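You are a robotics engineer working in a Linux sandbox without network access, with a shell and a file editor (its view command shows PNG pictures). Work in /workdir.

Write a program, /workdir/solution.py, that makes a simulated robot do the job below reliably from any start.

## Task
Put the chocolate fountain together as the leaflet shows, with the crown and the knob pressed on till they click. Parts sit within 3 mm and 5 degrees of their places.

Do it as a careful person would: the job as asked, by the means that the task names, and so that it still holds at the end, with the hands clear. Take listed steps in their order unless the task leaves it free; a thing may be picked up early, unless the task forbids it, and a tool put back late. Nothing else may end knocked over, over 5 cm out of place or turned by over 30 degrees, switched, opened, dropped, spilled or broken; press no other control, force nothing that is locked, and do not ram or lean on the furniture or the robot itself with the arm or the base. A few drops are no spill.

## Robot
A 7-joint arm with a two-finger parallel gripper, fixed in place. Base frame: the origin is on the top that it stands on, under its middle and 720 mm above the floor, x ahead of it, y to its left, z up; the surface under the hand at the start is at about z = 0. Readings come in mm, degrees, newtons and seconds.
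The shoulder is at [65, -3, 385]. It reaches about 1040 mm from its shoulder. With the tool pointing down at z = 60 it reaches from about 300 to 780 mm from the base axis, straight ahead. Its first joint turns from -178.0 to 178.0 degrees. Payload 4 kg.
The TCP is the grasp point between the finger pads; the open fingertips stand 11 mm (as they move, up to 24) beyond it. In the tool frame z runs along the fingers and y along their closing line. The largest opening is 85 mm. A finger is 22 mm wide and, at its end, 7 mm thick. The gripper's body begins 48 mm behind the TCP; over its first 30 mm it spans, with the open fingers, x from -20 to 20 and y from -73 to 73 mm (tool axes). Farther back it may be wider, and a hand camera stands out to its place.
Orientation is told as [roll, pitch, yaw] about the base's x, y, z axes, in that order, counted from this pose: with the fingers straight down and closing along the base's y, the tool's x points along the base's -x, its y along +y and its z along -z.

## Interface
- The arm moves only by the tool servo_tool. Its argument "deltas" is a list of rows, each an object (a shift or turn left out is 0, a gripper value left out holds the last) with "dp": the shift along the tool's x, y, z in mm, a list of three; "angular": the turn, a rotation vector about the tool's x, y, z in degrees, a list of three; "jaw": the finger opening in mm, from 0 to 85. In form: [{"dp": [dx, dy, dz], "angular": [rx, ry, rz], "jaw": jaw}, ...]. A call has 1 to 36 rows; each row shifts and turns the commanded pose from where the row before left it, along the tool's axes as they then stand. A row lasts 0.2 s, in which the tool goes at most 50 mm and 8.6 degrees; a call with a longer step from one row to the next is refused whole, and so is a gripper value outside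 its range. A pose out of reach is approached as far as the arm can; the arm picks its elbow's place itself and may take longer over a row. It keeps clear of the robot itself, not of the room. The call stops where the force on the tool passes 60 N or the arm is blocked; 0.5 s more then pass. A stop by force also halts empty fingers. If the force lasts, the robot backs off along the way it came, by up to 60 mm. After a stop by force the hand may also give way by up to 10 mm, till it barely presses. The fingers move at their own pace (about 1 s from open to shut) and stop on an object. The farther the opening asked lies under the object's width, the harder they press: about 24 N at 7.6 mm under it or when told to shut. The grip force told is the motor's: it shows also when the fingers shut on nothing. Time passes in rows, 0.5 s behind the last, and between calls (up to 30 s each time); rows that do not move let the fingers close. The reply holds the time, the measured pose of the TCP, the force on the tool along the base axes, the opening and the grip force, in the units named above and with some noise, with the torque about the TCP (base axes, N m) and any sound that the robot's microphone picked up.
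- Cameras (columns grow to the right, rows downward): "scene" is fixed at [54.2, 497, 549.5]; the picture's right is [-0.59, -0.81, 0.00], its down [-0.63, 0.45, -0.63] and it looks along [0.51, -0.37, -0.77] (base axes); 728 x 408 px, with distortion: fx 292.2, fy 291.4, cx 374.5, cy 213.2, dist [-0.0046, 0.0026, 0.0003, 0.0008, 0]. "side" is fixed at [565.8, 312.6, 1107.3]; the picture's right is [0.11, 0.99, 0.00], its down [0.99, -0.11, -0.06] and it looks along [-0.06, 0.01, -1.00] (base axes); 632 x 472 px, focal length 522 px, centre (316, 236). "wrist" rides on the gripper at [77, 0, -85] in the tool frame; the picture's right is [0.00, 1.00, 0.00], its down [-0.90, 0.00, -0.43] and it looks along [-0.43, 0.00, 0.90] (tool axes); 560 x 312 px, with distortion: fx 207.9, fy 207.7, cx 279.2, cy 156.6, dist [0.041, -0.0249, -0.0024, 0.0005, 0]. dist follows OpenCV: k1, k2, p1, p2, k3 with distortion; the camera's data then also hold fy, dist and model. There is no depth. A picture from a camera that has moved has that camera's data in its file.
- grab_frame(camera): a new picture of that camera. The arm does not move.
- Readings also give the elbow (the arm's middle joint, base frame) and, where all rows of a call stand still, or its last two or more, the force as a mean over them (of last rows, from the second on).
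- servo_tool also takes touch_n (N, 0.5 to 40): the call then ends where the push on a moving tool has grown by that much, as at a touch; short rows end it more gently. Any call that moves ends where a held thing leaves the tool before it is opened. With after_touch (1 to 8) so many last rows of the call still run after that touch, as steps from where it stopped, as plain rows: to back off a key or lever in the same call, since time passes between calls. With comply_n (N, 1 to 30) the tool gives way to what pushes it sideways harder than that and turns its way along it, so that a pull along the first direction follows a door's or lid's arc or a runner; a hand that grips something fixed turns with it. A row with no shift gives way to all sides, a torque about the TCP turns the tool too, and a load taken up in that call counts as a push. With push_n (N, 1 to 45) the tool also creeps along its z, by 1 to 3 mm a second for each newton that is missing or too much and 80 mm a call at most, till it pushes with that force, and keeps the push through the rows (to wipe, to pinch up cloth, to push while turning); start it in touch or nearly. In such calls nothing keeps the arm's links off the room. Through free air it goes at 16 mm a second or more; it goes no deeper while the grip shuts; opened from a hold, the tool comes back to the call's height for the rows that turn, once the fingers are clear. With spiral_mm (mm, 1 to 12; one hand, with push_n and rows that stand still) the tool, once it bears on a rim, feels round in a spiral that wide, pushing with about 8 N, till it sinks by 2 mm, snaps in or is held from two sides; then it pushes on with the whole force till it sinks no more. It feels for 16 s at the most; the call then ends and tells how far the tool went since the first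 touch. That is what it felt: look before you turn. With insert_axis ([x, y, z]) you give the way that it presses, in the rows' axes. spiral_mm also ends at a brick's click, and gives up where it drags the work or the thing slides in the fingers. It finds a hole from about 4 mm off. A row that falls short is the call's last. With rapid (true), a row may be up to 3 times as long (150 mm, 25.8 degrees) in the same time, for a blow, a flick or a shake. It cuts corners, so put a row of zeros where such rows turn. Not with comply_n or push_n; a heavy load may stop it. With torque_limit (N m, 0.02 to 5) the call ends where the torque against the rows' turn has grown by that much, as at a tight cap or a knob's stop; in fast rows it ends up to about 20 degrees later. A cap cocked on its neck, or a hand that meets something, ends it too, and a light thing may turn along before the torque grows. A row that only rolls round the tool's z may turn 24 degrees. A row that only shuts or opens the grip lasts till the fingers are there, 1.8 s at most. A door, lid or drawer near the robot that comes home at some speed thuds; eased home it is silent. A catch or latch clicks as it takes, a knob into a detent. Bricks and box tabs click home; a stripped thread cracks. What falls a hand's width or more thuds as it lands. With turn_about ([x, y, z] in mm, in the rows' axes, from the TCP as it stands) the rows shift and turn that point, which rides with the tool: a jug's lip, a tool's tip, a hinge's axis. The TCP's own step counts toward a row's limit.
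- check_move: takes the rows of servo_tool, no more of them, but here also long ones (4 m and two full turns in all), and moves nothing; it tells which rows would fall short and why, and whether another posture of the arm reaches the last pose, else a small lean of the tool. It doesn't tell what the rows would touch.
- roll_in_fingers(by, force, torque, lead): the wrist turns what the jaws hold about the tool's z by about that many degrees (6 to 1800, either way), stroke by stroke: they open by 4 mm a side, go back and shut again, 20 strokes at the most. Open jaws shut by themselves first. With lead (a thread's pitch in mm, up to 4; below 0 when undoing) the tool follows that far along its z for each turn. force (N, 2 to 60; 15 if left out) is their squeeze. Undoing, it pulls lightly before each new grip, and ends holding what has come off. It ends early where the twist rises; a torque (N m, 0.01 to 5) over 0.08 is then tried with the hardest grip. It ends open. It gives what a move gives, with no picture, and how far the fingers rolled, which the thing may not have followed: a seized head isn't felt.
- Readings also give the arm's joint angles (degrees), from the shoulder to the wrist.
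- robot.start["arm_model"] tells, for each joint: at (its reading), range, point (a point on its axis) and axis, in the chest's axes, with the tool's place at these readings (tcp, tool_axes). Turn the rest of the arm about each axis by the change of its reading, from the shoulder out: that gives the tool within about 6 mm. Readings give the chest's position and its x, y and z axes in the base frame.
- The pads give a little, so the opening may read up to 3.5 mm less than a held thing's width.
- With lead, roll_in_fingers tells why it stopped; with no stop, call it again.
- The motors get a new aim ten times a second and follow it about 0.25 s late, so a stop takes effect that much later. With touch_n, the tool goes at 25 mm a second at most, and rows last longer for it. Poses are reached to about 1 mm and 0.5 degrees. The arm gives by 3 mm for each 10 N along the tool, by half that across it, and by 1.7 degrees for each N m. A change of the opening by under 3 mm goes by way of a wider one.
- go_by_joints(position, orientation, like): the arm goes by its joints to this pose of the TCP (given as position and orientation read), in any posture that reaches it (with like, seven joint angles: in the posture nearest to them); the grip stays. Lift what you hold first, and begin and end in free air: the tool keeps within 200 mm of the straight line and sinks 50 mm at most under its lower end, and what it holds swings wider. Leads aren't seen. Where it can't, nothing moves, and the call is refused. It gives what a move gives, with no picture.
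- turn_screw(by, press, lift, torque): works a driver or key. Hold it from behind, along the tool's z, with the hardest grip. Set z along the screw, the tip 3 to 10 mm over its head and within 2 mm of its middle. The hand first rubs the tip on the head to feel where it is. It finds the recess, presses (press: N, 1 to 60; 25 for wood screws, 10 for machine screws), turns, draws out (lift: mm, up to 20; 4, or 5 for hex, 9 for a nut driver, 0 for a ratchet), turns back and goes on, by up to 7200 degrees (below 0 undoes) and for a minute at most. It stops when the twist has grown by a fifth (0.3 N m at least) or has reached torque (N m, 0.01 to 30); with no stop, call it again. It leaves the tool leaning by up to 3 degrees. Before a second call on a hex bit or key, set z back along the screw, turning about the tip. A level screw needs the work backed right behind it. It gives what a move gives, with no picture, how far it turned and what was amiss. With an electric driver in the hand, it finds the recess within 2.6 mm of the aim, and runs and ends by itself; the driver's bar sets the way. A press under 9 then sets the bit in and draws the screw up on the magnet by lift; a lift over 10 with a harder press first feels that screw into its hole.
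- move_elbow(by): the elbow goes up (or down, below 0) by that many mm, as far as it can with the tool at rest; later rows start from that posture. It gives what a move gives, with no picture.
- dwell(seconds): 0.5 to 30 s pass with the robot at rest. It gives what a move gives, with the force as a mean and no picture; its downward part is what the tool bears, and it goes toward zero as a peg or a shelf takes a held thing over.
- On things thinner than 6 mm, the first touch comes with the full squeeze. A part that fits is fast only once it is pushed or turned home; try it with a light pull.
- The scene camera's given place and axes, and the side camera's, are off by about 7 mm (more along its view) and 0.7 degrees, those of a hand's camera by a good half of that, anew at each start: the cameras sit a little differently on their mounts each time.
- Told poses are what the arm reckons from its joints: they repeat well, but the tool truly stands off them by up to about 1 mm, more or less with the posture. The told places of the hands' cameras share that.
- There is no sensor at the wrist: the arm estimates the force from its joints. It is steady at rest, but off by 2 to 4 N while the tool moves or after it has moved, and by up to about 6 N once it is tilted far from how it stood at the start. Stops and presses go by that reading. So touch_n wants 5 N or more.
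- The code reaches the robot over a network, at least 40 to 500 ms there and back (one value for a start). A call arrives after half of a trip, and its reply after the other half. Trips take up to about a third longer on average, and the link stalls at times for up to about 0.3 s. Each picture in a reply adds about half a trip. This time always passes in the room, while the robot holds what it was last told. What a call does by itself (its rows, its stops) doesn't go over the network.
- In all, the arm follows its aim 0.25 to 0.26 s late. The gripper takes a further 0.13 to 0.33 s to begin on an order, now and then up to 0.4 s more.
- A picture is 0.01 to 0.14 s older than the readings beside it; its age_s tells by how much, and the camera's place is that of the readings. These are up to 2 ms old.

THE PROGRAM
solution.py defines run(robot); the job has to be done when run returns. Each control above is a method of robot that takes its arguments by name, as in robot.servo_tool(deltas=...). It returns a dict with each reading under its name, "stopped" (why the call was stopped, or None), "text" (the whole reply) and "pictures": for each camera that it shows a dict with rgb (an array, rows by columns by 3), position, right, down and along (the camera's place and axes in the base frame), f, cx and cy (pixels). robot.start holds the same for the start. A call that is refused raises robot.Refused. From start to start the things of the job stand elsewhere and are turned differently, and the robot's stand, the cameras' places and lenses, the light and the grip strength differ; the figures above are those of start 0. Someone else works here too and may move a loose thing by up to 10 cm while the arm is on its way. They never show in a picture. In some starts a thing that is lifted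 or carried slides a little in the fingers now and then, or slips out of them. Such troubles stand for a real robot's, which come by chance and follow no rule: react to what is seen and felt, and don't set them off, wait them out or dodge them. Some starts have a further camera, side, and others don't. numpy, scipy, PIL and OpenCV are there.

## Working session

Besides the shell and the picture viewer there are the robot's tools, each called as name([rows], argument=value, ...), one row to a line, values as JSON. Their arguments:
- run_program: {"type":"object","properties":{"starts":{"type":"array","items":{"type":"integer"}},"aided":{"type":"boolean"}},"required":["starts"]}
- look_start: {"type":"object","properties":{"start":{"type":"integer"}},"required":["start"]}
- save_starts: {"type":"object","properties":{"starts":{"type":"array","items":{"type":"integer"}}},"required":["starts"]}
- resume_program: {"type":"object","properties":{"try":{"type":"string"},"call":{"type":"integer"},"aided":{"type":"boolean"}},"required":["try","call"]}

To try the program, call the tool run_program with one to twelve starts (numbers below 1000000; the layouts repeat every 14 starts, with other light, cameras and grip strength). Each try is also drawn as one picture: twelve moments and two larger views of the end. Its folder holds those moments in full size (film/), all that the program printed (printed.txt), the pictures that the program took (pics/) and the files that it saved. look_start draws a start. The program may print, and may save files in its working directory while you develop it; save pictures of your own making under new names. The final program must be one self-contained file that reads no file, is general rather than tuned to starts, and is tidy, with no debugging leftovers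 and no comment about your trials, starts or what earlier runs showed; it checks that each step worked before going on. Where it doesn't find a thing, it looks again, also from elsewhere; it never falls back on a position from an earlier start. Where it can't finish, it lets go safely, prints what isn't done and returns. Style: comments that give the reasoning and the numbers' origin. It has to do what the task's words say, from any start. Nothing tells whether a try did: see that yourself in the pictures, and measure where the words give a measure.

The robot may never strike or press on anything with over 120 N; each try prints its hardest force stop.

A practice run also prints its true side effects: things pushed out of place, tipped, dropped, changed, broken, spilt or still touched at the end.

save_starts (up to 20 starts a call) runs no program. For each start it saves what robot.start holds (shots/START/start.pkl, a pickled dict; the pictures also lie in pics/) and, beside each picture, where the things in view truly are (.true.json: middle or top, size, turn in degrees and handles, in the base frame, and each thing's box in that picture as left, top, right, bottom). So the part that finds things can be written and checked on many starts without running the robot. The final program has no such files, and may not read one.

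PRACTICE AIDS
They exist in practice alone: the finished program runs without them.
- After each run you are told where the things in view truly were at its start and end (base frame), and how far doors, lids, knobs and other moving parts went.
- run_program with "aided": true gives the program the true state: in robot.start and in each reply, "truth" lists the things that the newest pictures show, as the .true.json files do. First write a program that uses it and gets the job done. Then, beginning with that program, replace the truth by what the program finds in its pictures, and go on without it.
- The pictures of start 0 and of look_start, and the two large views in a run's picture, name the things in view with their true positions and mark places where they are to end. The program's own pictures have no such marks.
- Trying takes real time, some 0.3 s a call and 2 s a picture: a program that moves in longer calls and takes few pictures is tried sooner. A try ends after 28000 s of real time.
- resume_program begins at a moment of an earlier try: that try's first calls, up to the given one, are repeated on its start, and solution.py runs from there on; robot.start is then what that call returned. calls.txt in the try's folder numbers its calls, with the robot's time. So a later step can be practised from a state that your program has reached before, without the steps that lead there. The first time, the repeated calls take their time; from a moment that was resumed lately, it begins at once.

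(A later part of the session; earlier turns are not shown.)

```bash
cd /workdir; cat src/p6_job.py; cat dev/tail.py dev/build.sh
```

```text
@dataclass
class Step:
    """How one part is taken and put in its place. Lengths in mm."""
    width: float     # the opening that is read with the part in the fingers
    hold: float      # height of the fingertips above the part's underside
    lean: float      # of the hand, in degrees
    guide: str       # the part that shows where this one goes
    seat: float      # height of its underside above the table when it is home
    enters: float    # how far above that it first meets a tight place
    stations: tuple  # heights above the seat at which to stop, look and correct
    clicks: bool = False


STEPS = {
    'basin': Step(25.6, 5, 0, 'base', 60, 25, (45,)),
    'auger': Step(9.6, 143, 0, 'basin', 72, 13, (70, 24)),
    'tower': Step(32.8, 141, 0, 'basin', 64, 10, (190, 150, 25)),
    'largest tier': Step(55.7, 19, 45, 'tower', 100, 28, (140, 38)),
    'large tier': Step(50.4, 19, 45, 'tower', 128, 28, (112, 38)),
    'small tier': Step(45.6, 19, 45, 'tower', 156, 28, (84, 38)),
    'smallest tier': Step(40.3, 19, 45, 'tower', 184, 30, (70, 40)),
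    'crown': Step(52.8, 15, 45, 'tower', 221, 9, (70, 24), clicks=True),
    'knob': Step(25.9, 5, -12, 'base', 30, 10, (90, 22), clicks=True),
}
TABLE = -0.7
SPINDLE = 112.0
CLEAR = 265.0   # nothing on the table is higher than the leaflet
AREA = np.array([240.0, -160.0]), np.array([620.0, 860.0])
WHITE = ('auger', 'knob')


def viewpoint(target, azimuth, lean, distance):
    """The tool pose at which the camera looks at the target from that distance."""
    R = hand(azimuth, lean)
    return Pose(target - R @ CAMERA(UP * distance), R)


class Job:
    def __init__(self, robot):
        self.arm = Arm(robot)
        self.loose = {}     # where the parts that are still to be fitted were last seen
        self.base = None    # the fountain's axis on the table; its x points to the console
        self.built = []
        self.held = None    # the name of the part in the fingers,
        self.in_hand = None  # and its pose in the tool frame
        self.board = 0.0

    # ------------------------------------------------------------------ what stands where

    def home(self, name):
        """The pose that a part has in the finished fountain."""
        if name == 'base':
            return self.base
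        return self.base * Pose([SPINDLE if name == 'knob' else 0, 0, STEPS[name].seat])

    def things(self):
        things = {name: self.home(name) for name in ['base'] * (self.base is not None) + self.built}
        return {**things, **self.loose}

    def others(self, name, near):
        """The shapes and poses that may hide a part near that place."""
        things = {n: p for n, p in self.things().items() if flat_distance(p.p, near) < 220}
        if self.held:
            things[self.held] = self.arm.tool * self.in_hand
        return [(SHAPES[n], p) for n, p in things.items() if n != name]

    def convincing(self, name, fit, least=0.33):
        if fit.quality < least or max(t.share for t in fit.traces) < 0.3:
            return False
        return name not in WHITE or max(brightness(SHAPES[name], fit.pose, t.picture) for t in fit.traces) > 1.3

    def sight(self, name, guess, pictures, spread=3):
        """A loose part's pose near the guess, or None. It stands on a board, on the table or across an edge."""
        shape, others = SHAPES[name], self.others(name, guess.p)
        fits = [Fit(shape, Pose([*guess.p[:2], z]), pictures, freedom((spread, spread, 0.5)), others) for z in (BOARD, TABLE)]
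        fits.append(Fit(shape, guess, pictures, freedom((spread, spread, 4), (3, 3, 0)), others))
        best = max(zip(fits, (0.1, 0.07, 0)), key=lambda pair: pair[0].quality + pair[1])[0]
        return best.pose if self.convincing(name, best) else None

    def search(self, name, pictures, area=AREA):
        """Seek a loose part in the pictures, where no other part is known to stand."""
        shape = SHAPES[name]
        self.loose.pop(name, None)
        found = scan(shape, Pose(UP * BOARD), pictures, *area, slack=1)
        found = [pose for _, pose in found if self.vacant(name, pose)][:5]
        for pose in found:
            views = self.best_views(shape, pose, pictures)
            pose = views and self.sight(name, pose, views)
            if pose:
                self.loose[name] = pose
                return True
        return False

    def vacant(self, name, pose):
        return all(flat_distance(pose.p, p.p) > SHAPES[name].radius + SHAPES[n].radius - 10
                   for n, p in self.things().items() if n != name and (name != 'base' or n in self.loose))

    @staticmethod
    def best_views(shape, pose, pictures):
        """The two pictures that show the place largest and most completely."""
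        worth = [Trace(shape, pose, p, 0).share ** 2 / np.linalg.norm(pose.p - p.camera.p) for p in pictures]
        return [pictures[k] for k in np.argsort(worth)[::-1][:2] if worth[k] > 0.6 * max(worth) > 0]

    def sight_base(self, guess, pictures, any_turn=False):
        """The base's pose near the guess, or None."""
        others = self.others('base', guess.p) if self.base else []
        if any_turn:
            def console(pose):
                traces = [Trace(SHAPES['base'], pose, p, 4, others) for p in pictures]
                return sum(np.sum((t.merit * t.peak)[t.label < 0].max(1, initial=0)) for t in traces)
            guess = max((guess.turned(UP * a) for a in range(0, 360, 4)), key=console)
        fit = Fit(SHAPES['base'], guess, pictures, freedom((3, 3, 0.3), (0, 0, 2.5)), others)
        return fit.pose if fit.quality > 0.33 and fit.count > 15 else None

    def search_base(self, pictures, area=AREA):
        """Seek the fountain by its widest part that shows from above."""
        name = 'basin' if 'basin' in self.built else 'base'
        height = self.home(name).p[2] if self.built else TABLE
        found = [pose for _, pose in scan(SHAPES[name], Pose(UP * height), pictures, *area, slack=1) if self.vacant('base', pose)]
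        before = self.base
        for pose in found[:3]:
            views = self.best_views(SHAPES[name], pose, pictures)
            self.base = Pose([*pose.p[:2], TABLE], before.R if before else np.eye(3))
            fit = Fit(SHAPES[name], pose, views, freedom((3, 3, 0.3)), self.others(name, pose.p))
            if fit.quality > 0.33:
                self.base.p[:2] = fit.pose.p[:2]
                self.base = self.sight_base(self.base, views, any_turn=True) or self.base
                return True
        self.base = before
        return False

    def look_for(self, name, near=None):
        """Find a part that is not where it was: look round its last place, then over the whole table."""
        search = self.search_base if name == 'base' else lambda *args: self.search(name, *args)
        if near is not None:
            area = np.maximum(near[:2] - 140, AREA[0] - 40), np.minimum(near[:2] + 140, AREA[1] + 40)
            pictures = []
            for side in (0, 50, -50):
                pictures.append(self.view(near * [1, 1, 0], side))
                if search(pictures, area):
                    return
        for side in (30, -30):
            if search([self.view(np.array([430.0, y, 0]), side) for y in (20, 240, 460, 680)]):
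                return
        raise Trouble(f'the {name} is nowhere to be seen')

    def view(self, target, side=0):
        """A picture of a place from high above, with the hand turned by `side` from its natural heading."""
        far = flat_distance(target, SHOULDER)
        pose = viewpoint(target, azimuth_of(target - SHOULDER) + side * min(1, 500 / far), np.clip((far - 450) / 10, 10, 35), 380)
        if self.held:  # keep the part upright, and look past it
            pose = Pose(pose.p, hand(azimuth_of(pose.R[:, 0]), STEPS[self.held].lean))
            pose = pose.shifted(pose.R[:, 1] * np.sign(side + 1) * 200)
        self.travel(pose, jaw=None if self.held else 85)
        return self.arm.look()

    def survey(self):
        """Look over the table, learn how the camera sits on the hand, and find all parts."""
        arm = self.arm
        arm.step(UP * max(380 - arm.tool.p[2], 1), jaw=85)  # the hand may start above the leaflet
        views = [((440, 60, 20), 0, 10, 400), ((440, 60, 20), 90, 0, 360), ((400, 360, 40), 45, 10, 340),
                 ((410, 650, 20), 130, 25, 360), ((410, 650, 20), 60, 30, 360)]
        views = [viewpoint(np.array(target, float), *rest) for target, *rest in views][::-1]
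        arm.swing_to(views[0])
        pictures = [arm.look()]
        for pose in views[1:]:
            self.travel(pose)
            pictures.append(arm.look())
        # The large rings can be told apart even before the camera's place is known.
        rings = []
        for name in ('basin', 'largest tier', 'large tier', 'small tier'):
            rings += [(SHAPES[name], pose, pictures) for _, pose in scan(SHAPES[name], Pose(UP * BOARD), pictures, *AREA, slack=4)[:1]]
        self.learn_mount(rings, pictures)
        # Larger parts first: the places they take are then ruled out for the smaller ones.
        for name in ('basin', 'largest tier', 'large tier', 'small tier', 'base', 'tower', 'smallest tier', 'crown', 'knob', 'auger'):
            if not (self.search_base(pictures) if name == 'base' else self.search(name, pictures)):
                self.look_for(name)
        self.board = board_turn(pictures, self.loose['auger'].p)
        # From afar a shift of the camera looks like a turn; close views with the hand turned part the two.
        basin = self.loose['basin']
        for azimuth in (-75, 15, 105):
            pose = Pose(basin.p + UP * 95, hand(azimuth))
            while self.crowding(pose, 85, 'basin') > 0 and pose.p[2] < CLEAR:
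                pose = pose.shifted(UP * 20)
            self.travel(pose)
            self.move(pose)
            pictures.append(arm.look())
        self.learn_mount([(SHAPES[n], p, pictures) for n, p in self.loose.items() if n not in WHITE], pictures)

    def learn_mount(self, sightings, pictures):
        for _ in range(2):
            self.arm.mount, poses, _ = calibrate(sightings, self.arm.mount)
            sightings = [(shape, pose, views) for (shape, _, views), pose in zip(sightings, poses)]
            for picture in pictures:
                picture.set_mount(self.arm.mount)

    # ------------------------------------------------------------------ getting about

    def move(self, goal, **options):
        """A move through free air."""
        if not self.arm.go(goal, **options):
            self.check_hold()
            raise Trouble(f'the arm was stopped: {self.arm.stopped}')
        self.check_hold()

    def check_hold(self):
        if self.held and self.arm.width < STEPS[self.held].width - 5:
            name, self.held = self.held, None
            self.loose[name] = Pose([*(self.arm.tool * self.in_hand).p[:2], BOARD])
            raise Trouble(f'the {name} slipped out of the fingers')

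    def raised(self, pose):
        """The pose, lifted till the hand and what it holds pass over everything."""
        lowest = min(pose(HAND_BODY)[:, 2].min(), pose.p[2] - 25)
        if self.held:
            lowest = min(lowest, (pose * self.in_hand).p[2])
        return pose.shifted(UP * max(CLEAR - 12 - lowest, 0))

    def route(self, goal):
        """Up, across and not down again. The hand turns the way that keeps the last joint off its stops."""
        start, goal = self.raised(self.arm.tool), self.raised(goal)
        headings = []
        for pose in (start, goal):
            bearing = azimuth_of(pose.p - SHOULDER)
            headings.append(bearing + wrap(azimuth_of(-pose.R[:, 1]) - 90 - bearing))
        if abs(headings[1] - headings[0]) < 160:
            return [start, goal]
        return [start, Pose((start.p + goal.p) / 2, turn(UP * (headings[1] - headings[0]) / 2) @ start.R), goal]

    def travel(self, goal, jaw=None):
        rise, *across = self.route(goal)
        pace = 32 if self.held else 48
        if rise.p[2] > self.arm.tool.p[2] + 3:
            self.move(rise, pace=pace)
        for pose in across:
            self.move(pose, pace=pace, jaw=jaw)

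    def crowding(self, pose, opening, but=None):
        """How far the hand comes within 15 mm of the parts and the leaflet: the sum of the squares."""
        y, z = opening / 2, fingertip(opening)
        points = pose(np.concatenate([HAND_BODY, *[box_points((-13, 13), side, (-40, z)) for side in ((y, y + 14), (-y - 14, -y))]]))
        # The leaflet's foot is at most 255 mm ahead of the robot, on its left; it leans back by 1 in 2.
        gaps = [np.max([0.9 * (points[:, 0] - 255 + points[:, 2] / 2), 150 - points[:, 1], points[:, 2] - CLEAR], 0).min() / 3]
        for name, at in self.things().items():
            if name != but:
                r, z = SHAPES[name].section.T
                out = flat_distance(points, at.p)[:, None] - r
                gaps.append(np.maximum(out, points[:, 2:] - at.p[2] - z).min())
        return sum(max(15 - gap, 0) ** 2 for gap in gaps)

    @staticmethod
    def strain(pose):
        """A cost for poses near the end of the arm's reach (735 mm to the wrist) or with the wrist much twisted."""
        wrist = pose(-UP * WRIST) - SHOULDER
        twist = wrap(azimuth_of(-pose.R[:, 1]) - 90 - azimuth_of(wrist))
        reach = np.linalg.norm(wrist)
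        return (max(reach - 690, 280 - reach, 0) / 2) ** 2 + (twist / 25) ** 2 + (max(abs(twist) - 100, 0) / 2) ** 2

    # ------------------------------------------------------------------ taking a part

    @staticmethod
    def grip_pose(name, pose, azimuth):
        step = STEPS[name]
        R = turn(turn_between(UP, pose.axis)) @ hand(azimuth, step.lean)
        # A leaning hand takes the part with the lower corner of its pads.
        return Pose(pose(UP * step.hold) - R @ [-7 * (step.lean > 30), 0, fingertip(step.width)], R)

    def turns(self, name):
        """The turns about the upright that bring a part from the board in line with the base; None for any."""
        need = azimuth_of(self.base.R[:, 0]) - self.board
        return {'auger': wrap(need, 90) + np.array([0, -90, 90]), 'knob': [wrap(need)]}.get(name)

    def placing_cost(self, name, azimuth):
        pose = self.grip_pose(name, self.home(name), azimuth)
        cost = self.crowding(pose, STEPS[name].width + 18, name) + self.strain(pose) + self.strain(pose.shifted(UP * STEPS[name].stations[0]))
        if name in ('auger', 'knob', 'basin'):  # keep the console in view
            cost += (wrap(azimuth - azimuth_of(self.base.R[:, 0])) / 15) ** 2
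        return cost

    def choose_grip(self, name):
        """The heading of the hand that leaves most room, here and at the fountain."""
        def cost(azimuth):
            pose = self.grip_pose(name, self.loose[name], azimuth)
            total = self.crowding(pose, STEPS[name].width + 18, name) + self.strain(pose) + self.strain(self.raised(pose))
            turns = self.turns(name)
            return total if turns is None else total + min(self.placing_cost(name, azimuth + a) for a in turns)

        for azimuth in sorted(range(-150, 210, 10), key=cost)[:12]:
            pose = self.grip_pose(name, self.loose[name], azimuth)
            if self.arm.reaches(self.route(pose) + [pose]):
                return azimuth
        raise Trouble(f'the {name} is out of reach')

    def fetch(self, name):
        """Take a part, and look before each stage that it still stands there."""
        arm, step = self.arm, STEPS[name]
        opening = step.width + 18
        for _ in range(6):
            azimuth = self.choose_grip(name)
            self.travel(self.grip_pose(name, self.loose[name], azimuth), jaw=85)
            pictures = [arm.look()]
            if self.has_moved(name, pictures) or any(self.has_moved(n, pictures, must_show=False) for n in ('tower', 'auger') if n in self.loose):
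                continue
            self.move(self.grip_pose(name, self.loose[name], azimuth).shifted(UP * 50), jaw=opening)
            pictures.append(arm.look())
            if self.has_moved(name, pictures):
                continue
            grip = self.grip_pose(name, self.loose[name], azimuth)
            if not (arm.go(grip.shifted(UP * 12), pace=10, touch=10) and arm.go(grip, pace=5, touch=10)):
                arm.step(UP * 30)
                continue
            pictures.append(arm.look())
            if self.has_moved(name, pictures[1:]):
                continue
            grip = self.grip_pose(name, self.loose[name], azimuth)
            if np.linalg.norm(grip.p - arm.tool.p) > 1.2:
                arm.go(grip, pace=3, touch=10)
            arm.grip(0)
            if abs(arm.width - step.width) > 2.5:
                arm.grip(opening)
                continue
            self.held, self.in_hand = name, arm.tool.inverse() * self.loose.pop(name)
            self.in_hand.p[1] = 0  # the fingers have pushed it to their middle
            self.move(arm.tool.shifted(UP * 25), pace=8)
            return azimuth
        raise Trouble(f'the {name} could not be gripped')

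    def has_moved(self, name, pictures, must_show=True):
        """Measure a loose part again; if it is gone from its place, find it anew and say so."""
        before = self.loose[name]
        if not must_show and Trace(SHAPES[name], before, pictures[-1], 0, self.others(name, before.p)).share < 0.8:
            return False
        pose = self.sight(name, before, pictures[-1:])
        if pose:
            self.loose[name] = len(pictures) > 1 and self.sight(name, pose, pictures, 1) or pose
            return flat_distance(pose.p, before.p) > 8
        self.look_for(name, before.p)
        return True

    # ------------------------------------------------------------------ putting it in its place

    def carrying_pose(self, azimuth, height, offset=np.zeros(3)):
        """The tool pose that holds the part upright, that far above its seat."""
        R = hand(azimuth, STEPS[self.held].lean)
        R = turn(turn_between(R @ self.in_hand.axis, UP)) @ R
        return Pose(self.home(self.held).p + UP * height + offset - R @ self.in_hand.p, R)

    def measure_held(self, picture):
        """Where the part sits in the fingers now. The pads fix it along their closing line only."""
        name, tool = self.held, picture.tool
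        guess, shape = tool * self.in_hand, SHAPES[name]
        pivot, others = guess(UP * (STEPS[name].hold + 4)), self.others(name, guess.p)
        fits = [Fit(shape, guess, [picture], freedom(k * np.array([1, 0.3, 1]), k * np.array([0.25, 1, 0]), tool.R), others, pivot) for k in (1, 4)]
        fit = fits[fits[1].quality > fits[0].quality + 0.05]
        if fit.quality > 0.3:
            self.in_hand = tool.inverse() * fit.pose

    def measure_fountain(self, picture):
        """Where the fountain stands now; False if it isn't seen at its place."""
        name = STEPS[self.held].guide
        if name == 'base':
            pose = self.sight_base(self.base, [picture])
            self.base = pose or self.base
            return pose is not None
        guess = self.home(name)
        fit = Fit(SHAPES[name], guess, [picture], freedom((2, 2, 0.5)), self.others(name, guess.p))
        if fit.quality < 0.3:
            return False
        self.base = self.base.shifted((fit.pose.p - guess.p) * [1, 1, 0])
        return True

    def line_up(self, azimuth, stations):
        """Come down station by station, looking at the part and its place. False if the fountain has moved."""
        name = self.held
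        for k, height in enumerate(stations):
            if not self.arm.go(self.carrying_pose(azimuth, height), pace=25, touch=8 if k else None):
                self.check_hold()
                self.arm.step(UP * 8)
            picture = self.arm.look()
            self.measure_held(picture)
            if not self.measure_fountain(picture) and k == 0 and name != 'basin':
                return False
        return True

    def lower(self, azimuth, offset):
        """Lower the part till it bears on something, and tell how far above its seat that is."""
        arm, step = self.arm, STEPS[self.held]
        free = arm.go(self.carrying_pose(azimuth, step.enters + 5, offset), pace=4, touch=7)
        for height in (3.5, 2):  # joints stick a little: each correction on the way down takes out most of the rest
            goal = self.carrying_pose(azimuth, step.enters + height, offset)
            if free and flat_distance(goal.p, arm.tool.p) > 0.35:
                free = arm.go(goal, touch=7)
        if free:
            arm.go(self.carrying_pose(azimuth, -6, offset), pace=3, touch=12 if step.clicks else 7)
        self.check_hold()
        return (arm.tool * self.in_hand).p[2] - self.home(self.held).p[2]

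    def install(self, taken_at):
        """Bring the held part to its place and let go of it there."""
        arm, name = self.arm, self.held
        step = STEPS[name]
        for _ in range(3):
            turns = self.turns(name)
            azimuth = min(range(-150, 210, 10) if turns is None else [taken_at + a for a in turns], key=lambda a: self.placing_cost(name, a))
            if name == 'basin':  # it hides what is straight under it, so look at the base from beside
                pose = self.carrying_pose(azimuth, 90)
                pose = pose.shifted(pose.R[:, 1] * 200 * -np.sign(pose.R[1, 1]))
                self.travel(pose)
                if not self.measure_fountain(arm.look()):
                    self.look_for('base', self.base.p)
                    continue
            self.travel(self.carrying_pose(azimuth, step.stations[0]))
            if self.line_up(azimuth, step.stations):
                break
            self.look_for('base', self.base.p)
        else:
            raise Trouble('the fountain is not to be seen from above')
        arm.heard, twist = '', 0
        offsets = [np.zeros(3)] * 2 + [r * heading(azimuth + a) for r in (1, 2) for a in (0, 180, 90, 270)]
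        twists = [9, -9, 18, -18, 27, -27, 36, -36, 45]
        while True:
            gap = self.lower(azimuth + twist, offsets[0])
            if gap < 2.5:
                break
            if name == 'auger' and gap < step.enters - 1.5 and twists:  # in the socket's mouth, but not square to it
                twist = twists.pop(0)
            else:
                offsets.pop(0)
            arm.step(UP * (step.stations[-1] - min(gap, step.enters) + 2), pace=6)
            if not offsets:
                raise Trouble(f'the {name} does not go home')
            self.line_up(azimuth + twist, step.stations[-1:])
        arm.step(UP * 2.5)  # take the load off, so that the fingers don't drag the part
        arm.grip(step.width + 18)
        self.held = None
        self.built.append(name)
        self.move(arm.tool.shifted(UP * 60), pace=15)
        self.verify(name)

    def verify(self, name):
        home = self.home(name)
        fit = Fit(SHAPES[name], home, [self.arm.look()], freedom((2, 2, 3), (3, 3, 0)), self.others(name, home.p))
        return fit

    def run(self):
        self.survey()
        for name in STEPS:
            self.install(self.fetch(name))
        self.move(self.raised(self.arm.tool))


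def run(robot):
    Job(robot).run()


# ---- development logging
import pickle as _pk, time as _tm, traceback as _tb
_LOG = open('log.txt', 'w'); _S = {'truth': {}, 'n': 0, 'pics': 0, 't': 0, 'meta': [], 'last': {}}
_TN = {'base':'chocolate fountain base','basin':'fountain basin','auger':'fountain auger','tower':'fountain tower','largest tier':'largest fountain tier','large tier':'large fountain tier','small tier':'small fountain tier','smallest tier':'smallest fountain tier','crown':'fountain crown','knob':'control knob'}
def _log(*a): print(*a, file=_LOG, flush=True)
def _v(x, k=1): return '[' + ' '.join(f'{a:.{k}f}' for a in np.ravel(x)) + ']'
def _ps(p): return 'None' if not p else _v(p.p) + ' tilt' + _v(np.degrees(p.axis[:2]))
def _tr(n):
    t = _S['truth'].get(_TN[n])
    if not t: return ''
    c = np.array(t['centre'], float)
    if n == 'base': c -= 32 * heading(t['yaw'] - 90)
    return f" TRUE{_v(c[:2])} z{t['foot_top_z']} yaw{t['yaw'] - 90} tilt{t['tilt']}"
class _Rob:
    def __init__(s, r): s._r = r; s.start = r.start; s.Refused = r.Refused
    def __getattr__(s, k):
        f = getattr(s._r, k)
        def g(**kw):
            _S['n'] += 1; r = f(**kw)
            if 'time_s' in r: _S['t'] = r['time_s']
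            if 'position' in r: _S['last'] = r
            if k == 'grab_frame': _S['truth'] = {t['name']: t for t in r.get('truth') or []}
            if r.get('heard'): _log('      HEARD', r['heard'])
            return r
        return g
def _wrap(cls, name, after=None, before=None):
    f = getattr(cls, name)
    def g(self, *a, **k):
        b = before(self, *a, **k) if before else None
        r = f(self, *a, **k)
        if after: after(self, r, b, *a, **k)
        return r
    setattr(cls, name, g)
def _step(s, r, b, shift, spin=np.zeros(3), **k):
    l = _S['last']
    _log(f"  #{_S['n']} t{_S['t']:.0f} step{_v(shift)} {k} p{_v(s.tool.p)} err{_v(s.tool.p - b.p - shift)} {_v(turn_from(turn(spin) @ b.R, s.tool.R))} F{_v(l['contact_force'], 0)} w{s.width}", (s.stopped or '')[:60], _v(l['joint angles'], 0) if np.linalg.norm(shift) > 100 else '')
_wrap(Arm, 'step', _step, lambda s, *a, **k: s.tool)
_wrap(Arm, 'grip', lambda s, r, b, o: _log(f"  #{_S['n']} grip {o} w{s.width} g{_S['last']['gripper_force']} moved{_v(s.tool.p - b.p)} F{_v(_S['last']['contact_force'], 0)}"), lambda s, o: s.tool)
def _look(s, r, b):
    r.n = _S['n']; _log(f"  #{_S['n']} LOOK")
    j = _S['job']
    _S['meta'].append(dict(n=_S['n'], tool=(s.tool.p, s.tool.R), w=s.width, mount=s.mount, truth=list(_S['truth'].values()), held=j.held, in_hand=j.in_hand and (j.in_hand.p, j.in_hand.R), built=list(j.built), base=j.base and (j.base.p, j.base.R), loose={n: (p.p, p.R) for n, p in j.loose.items()}))
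    _pk.dump(_S['meta'], open('meta.pkl', 'wb'))
_wrap(Arm, 'look', _look)
_wrap(Arm, 'reaches', lambda s, r, b, p: r or _log('  NOT IN REACH'))
def _fit(s, r, b, shape, guess, pictures, ways, *a, **k):
    if _S.get('quiet'): return
    n = [n for n, x in SHAPES.items() if x is shape][0]
    _log(f"      fit {n} {[getattr(p, 'n', 0) for p in pictures]} q{s.quality:.2f} n{s.count} sh{max([t.share for t in s.traces] + [0]):.2f} {_ps(s.pose)} d{_v(s.pose.p - guess.p)}" + (f" yaw{azimuth_of(s.pose.R[:, 0]):.1f}" if n == 'base' else '') + _tr(n))
_wrap(Fit, '__init__', _fit)
def _q(v):
    _S['quiet'] = v
_wrap(Job, 'learn_mount', lambda s, r, b, *a: (_q(False), _log('MOUNT', _v(s.arm.mount, 2))), lambda *a: _q(True))
_wrap(Job, 'fetch', lambda s, r, b, n: _log('TAKEN', n, 'az', r, _ps(s.in_hand)), lambda s, n: _log('FETCH', n))
_wrap(Job, 'look_for', None, lambda s, n, *a: (_log('LOOK_FOR', n), print('look_for', n, _S['n'])))
_wrap(Job, 'measure_held', lambda s, r, b, p: _log('   HELD', _v(s.in_hand.p), 'change', _v(s.in_hand.p - b.p), _v(turn_between(b.axis, s.in_hand.axis))), lambda s, p: s.in_hand)
def _lower(s, r, b, *a):
    _log('   GAP', round(r, 1), 'az', a[0], 'off', _v(a[1]), 'lateral', _v((s.arm.tool * s.in_hand).p[:2] - s.home(s.held).p[:2])); _S.setdefault('gaps', []).append(f'{s.held[:7]} {r:.1f}')
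_wrap(Job, 'lower', _lower)
_wrap(Job, '__init__', lambda s, r, b, *a: _S.update(job=s))
_run = run
def run(robot):
    t = _tm.time()
    try: _run(_Rob(robot))
    except Exception: _log(_tb.format_exc()); print(_tb.format_exc()[-600:])
    print(', '.join(_S.get('gaps', [])), f"| calls {_S['n']} sim {_S['t']:.0f} real {_tm.time() - t:.0f}")
cd /workdir; cat $(ls src/p*.py | LC_ALL=C sort) > dev/final.py; if [ "$1" = final ]; then cp dev/final.py solution.py; else cat dev/final.py dev/tail.py > solution.py; fi; python3 -m pyflakes dev/final.py 2>/dev/null; python3 -c "import ast;ast.parse(open('solution.py').read())"; wc -l dev/final.py
```

```bash
cd /workdir; sed -i 's/fit = fits\[fits\[1\].quality > fits\[0\].quality + 0.05\]/fit = fits[int(fits[1].quality > fits[0].quality + 0.05)]/' src/p6_job.py; bash dev/build.sh
```

```text
986 dev/final.py
```

run_program(starts=[0,8,11,3], aided=true)

```text
start 0: the program ran to its end; ended at 492 s after 265 calls; force stops 0; side effects: none; picture: runs/011_start0/film.png
truly, at the start (base frame, mm): chocolate fountain base middle [380.0, 332.0, 43.0], turned 81.0 degrees; fountain basin middle [370.0, 55.0, 27.0], turned 90.0 degrees; fountain auger middle [515.0, 33.0, 92.0], turned 90.0 degrees; fountain tower middle [515.0, -38.0, 92.0], turned 90.0 degrees; largest fountain tier middle [345.0, 573.0, 22.0], turned 97.0 degrees; large fountain tier middle [474.0, 718.0, 22.0], turned 97.0 degrees; small fountain tier middle [491.0, 581.0, 22.0], turned 97.0 degrees; smallest fountain tier middle [324.0, 712.0, 22.0], turned 97.0 degrees; fountain crown middle [515.0, 98.0, 21.0], turned 90.0 degrees; control knob middle [515.0, 165.0, 19.0], turned 90.0 degrees; leaflet middle [106.0, 423.0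, 133.0], turned 88.0 degrees; teal drying board middle [408.0, 641.0, 5.0], turned 97.0 degrees
truly, at the end (base frame, mm): chocolate fountain base middle [379.0, 332.0, 43.0], turned 81.0 degrees; fountain basin middle [347.0, 336.0, 78.0], turned 96.0 degrees; fountain auger middle [348.0, 337.0, 155.0], turned 84.0 degrees; fountain tower middle [347.0, 336.0, 147.0], turned 140.0 degrees; largest fountain tier middle [347.0, 336.0, 113.0], turned 67.0 degrees; large fountain tier middle [348.0, 336.0, 141.0], turned 128.0 degrees; small fountain tier middle [347.0, 336.0, 169.0], turned 66.0 degrees; smallest fountain tier middle [348.0, 335.0, 197.0], turned -13.0 degrees; fountain crown middle [347.0, 336.0, 233.0], turned 80.0 degrees; control knob middle [459.0, 320.0, 40.0], turned 81.0 degrees; blue drying board middle [415.0, 55.0, 12.0], turned 90.0 degrees; leaflet middle [106.0, 423.0, 133.0], turned 88.0 degrees; teal drying board middle [408.0, 641.0, 5.0], turned 97.0 degrees
basin 10.2, basin 8.7, basin 8.6, basin 7.5, basin -0.9, auger -0.0, tower 0.3, largest 1.0, large t 0.8, small t 0.7, smalles 0.7, crown 0.7, knob 0.9 | calls 265 sim 492 real 629

start 8: the program ran to its end; ended at 449 s after 273 calls; force stops 0; side effects: none; picture: runs/011_start8/film.png
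truly, at the start (base frame, mm): chocolate fountain base middle [424.0, 361.0, 43.0], turned 94.0 degrees; fountain basin middle [365.0, 53.0, 27.0], turned 90.0 degrees; fountain auger middle [510.0, 32.0, 92.0], turned 90.0 degrees; fountain tower middle [510.0, -39.0, 92.0], turned 90.0 degrees; largest fountain tier middle [335.0, 570.0, 22.0], turned 93.0 degrees; large fountain tier middle [474.0, 705.0, 22.0], turned 93.0 degrees; small fountain tier middle [481.0, 567.0, 22.0], turned 93.0 degrees; smallest fountain tier middle [324.0, 710.0, 22.0], turned 93.0 degrees; fountain crown middle [510.0, 97.0, 21.0], turned 90.0 degrees; control knob middle [510.0, 164.0, 19.0], turned 90.0 degrees; blue drying board middle [410.0, 54.0, 12.0], turned 90.0 degrees
truly, at the end (base frame, mm): chocolate fountain base middle [424.0, 361.0, 43.0], turned 94.0 degrees; fountain basin middle [391.0, 359.0, 78.0], turned 98.0 degrees; fountain auger middle [392.0, 359.0, 155.0], turned 90.0 degrees; fountain tower middle [391.0, 359.0, 147.0], turned 139.0 degrees; largest fountain tier middle [390.0, 358.0, 113.0], turned -17.0 degrees; large fountain tier middle [391.0, 359.0, 141.0], turned 62.0 degrees; small fountain tier middle [391.0, 359.0, 169.0], turned 92.0 degrees; smallest fountain tier middle [390.0, 359.0, 197.0], turned -16.0 degrees; fountain crown middle [391.0, 359.0, 233.0], turned 108.0 degrees; control knob middle [504.0, 366.0, 40.0], turned 94.0 degrees; teal drying board middle [403.0, 633.0, 5.0], turned 93.0 degrees; blue drying board middle [410.0, 54.0, 12.0], turned 90.0 degrees; leaflet middle [109.0, 409.0, 133.0], turned 92.0 degrees
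look_for smallest tier 177
look_for knob 234
look_for knob 245
basin -0.6, auger 1.5, tower 0.1, largest 0.9, large t 0.9, small t 1.4, smalles 0.8, crown 1.5, knob 1.1 | calls 273 sim 449 real 576

start 11: the program ran to its end; ended at 372 s after 252 calls; force stops 0; side effects: none; picture: runs/011_start11/film.png
truly, at the start (base frame, mm): chocolate fountain base middle [391.0, 375.0, 43.0], turned 87.0 degrees; fountain basin middle [355.0, 57.0, 27.0], turned 90.0 degrees; fountain auger middle [500.0, 36.0, 92.0], turned 90.0 degrees; fountain tower middle [501.0, -35.0, 92.0], turned 90.0 degrees; largest fountain tier middle [337.0, 551.0, 22.0], turned 96.0 degrees; large fountain tier middle [467.0, 694.0, 22.0], turned 96.0 degrees; small fountain tier middle [483.0, 557.0, 22.0], turned 96.0 degrees; smallest fountain tier middle [317.0, 689.0, 22.0], turned 96.0 degrees; fountain crown middle [499.0, 101.0, 21.0], turned 90.0 degrees; control knob middle [499.0, 168.0, 19.0], turned 90.0 degrees; blue drying board middle [400.0, 57.0, 12.0], turned 90.0 degrees
truly, at the end (base frame, mm): chocolate fountain base middle [391.0, 375.0, 43.0], turned 87.0 degrees; fountain basin middle [358.0, 377.0, 78.0], turned 99.0 degrees; fountain auger middle [358.0, 377.0, 155.0], turned 89.0 degrees; fountain tower middle [358.0, 377.0, 147.0], turned 139.0 degrees; largest fountain tier middle [358.0, 377.0, 113.0], turned 15.0 degrees; large fountain tier middle [358.0, 378.0, 141.0], turned 67.0 degrees; small fountain tier middle [357.0, 378.0, 169.0], turned 115.0 degrees; smallest fountain tier middle [357.0, 377.0, 197.0], turned 7.0 degrees; fountain crown middle [358.0, 377.0, 233.0], turned 119.0 degrees; control knob middle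 [471.0, 371.0, 40.0], turned 87.0 degrees; teal drying board middle [400.0, 618.0, 5.0], turned 96.0 degrees; leaflet middle [115.0, 456.0, 133.0], turned 96.0 degrees; blue drying board middle [400.0, 57.0, 12.0], turned 90.0 degrees
look_for auger 56
basin 0.1, auger -0.4, tower 0.0, largest -0.4, large t -0.3, small t -0.2, smalles 0.1, crown 0.4, knob -0.1 | calls 252 sim 372 real 507

start 3: the program ran to its end; ended at 389 s after 247 calls; force stops 0; side effects: none; picture: runs/011_start3/film.png
truly, at the start (base frame, mm): chocolate fountain base middle [421.0, 366.0, 43.0], turned 86.0 degrees; fountain basin middle [366.0, 46.0, 27.0], turned 99.0 degrees; fountain auger middle [513.0, 46.0, 92.0], turned 99.0 degrees; fountain tower middle [523.0, -24.0, 92.0], turned 99.0 degrees; largest fountain tier middle [339.0, 602.0, 22.0], turned 90.0 degrees; large fountain tier middle [484.0, 730.0, 22.0], turned 90.0 degrees; small fountain tier middle [484.0, 592.0, 22.0], turned 90.0 degrees; smallest fountain tier middle [334.0, 742.0, 22.0], turned 90.0 degrees; fountain crown middle [503.0, 110.0, 21.0], turned 99.0 degrees; control knob middle [493.0, 176.0, 19.0], turned 99.0 degrees; blue drying board middle [410.0, 53.0, 12.0], turned 99.0 degrees; leaflet middle [99.0, 402.0, 133.0], turned 99.0 degrees
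truly, at the end (base frame, mm): chocolate fountain base middle [421.0, 366.0, 43.0], turned 86.0 degrees; fountain basin middle [388.0, 369.0, 78.0], turned 108.0 degrees; fountain auger middle [389.0, 369.0, 155.0], turned 83.0 degrees; fountain tower middle [389.0, 369.0, 147.0], turned 150.0 degrees; largest fountain tier middle [388.0, 369.0, 113.0], turned -13.0 degrees; large fountain tier middle [389.0, 369.0, 141.0], turned 60.0 degrees; small fountain tier middle [388.0, 369.0, 169.0], turned 72.0 degrees; smallest fountain tier middle [389.0, 369.0, 197.0], turned 17.0 degrees; fountain crown middle [389.0, 369.0, 233.0], turned 109.0 degrees; control knob middle [500.0, 360.0, 40.0], turned 85.0 degrees; teal drying board middle [409.0, 662.0, 5.0], turned 90.0 degrees; blue drying board middle [410.0, 53.0, 12.0], turned 99.0 degrees; leaflet middle [99.0, 402.0, 133.0], turned 99.0 degrees
look_for small tier 151
basin -1.0, auger -0.3, tower -0.2, largest -0.0, large t 0.9, small t 0.4, smalles 0.5, crown 0.4, knob 0.5 | calls 247 sim 389 real 531
```

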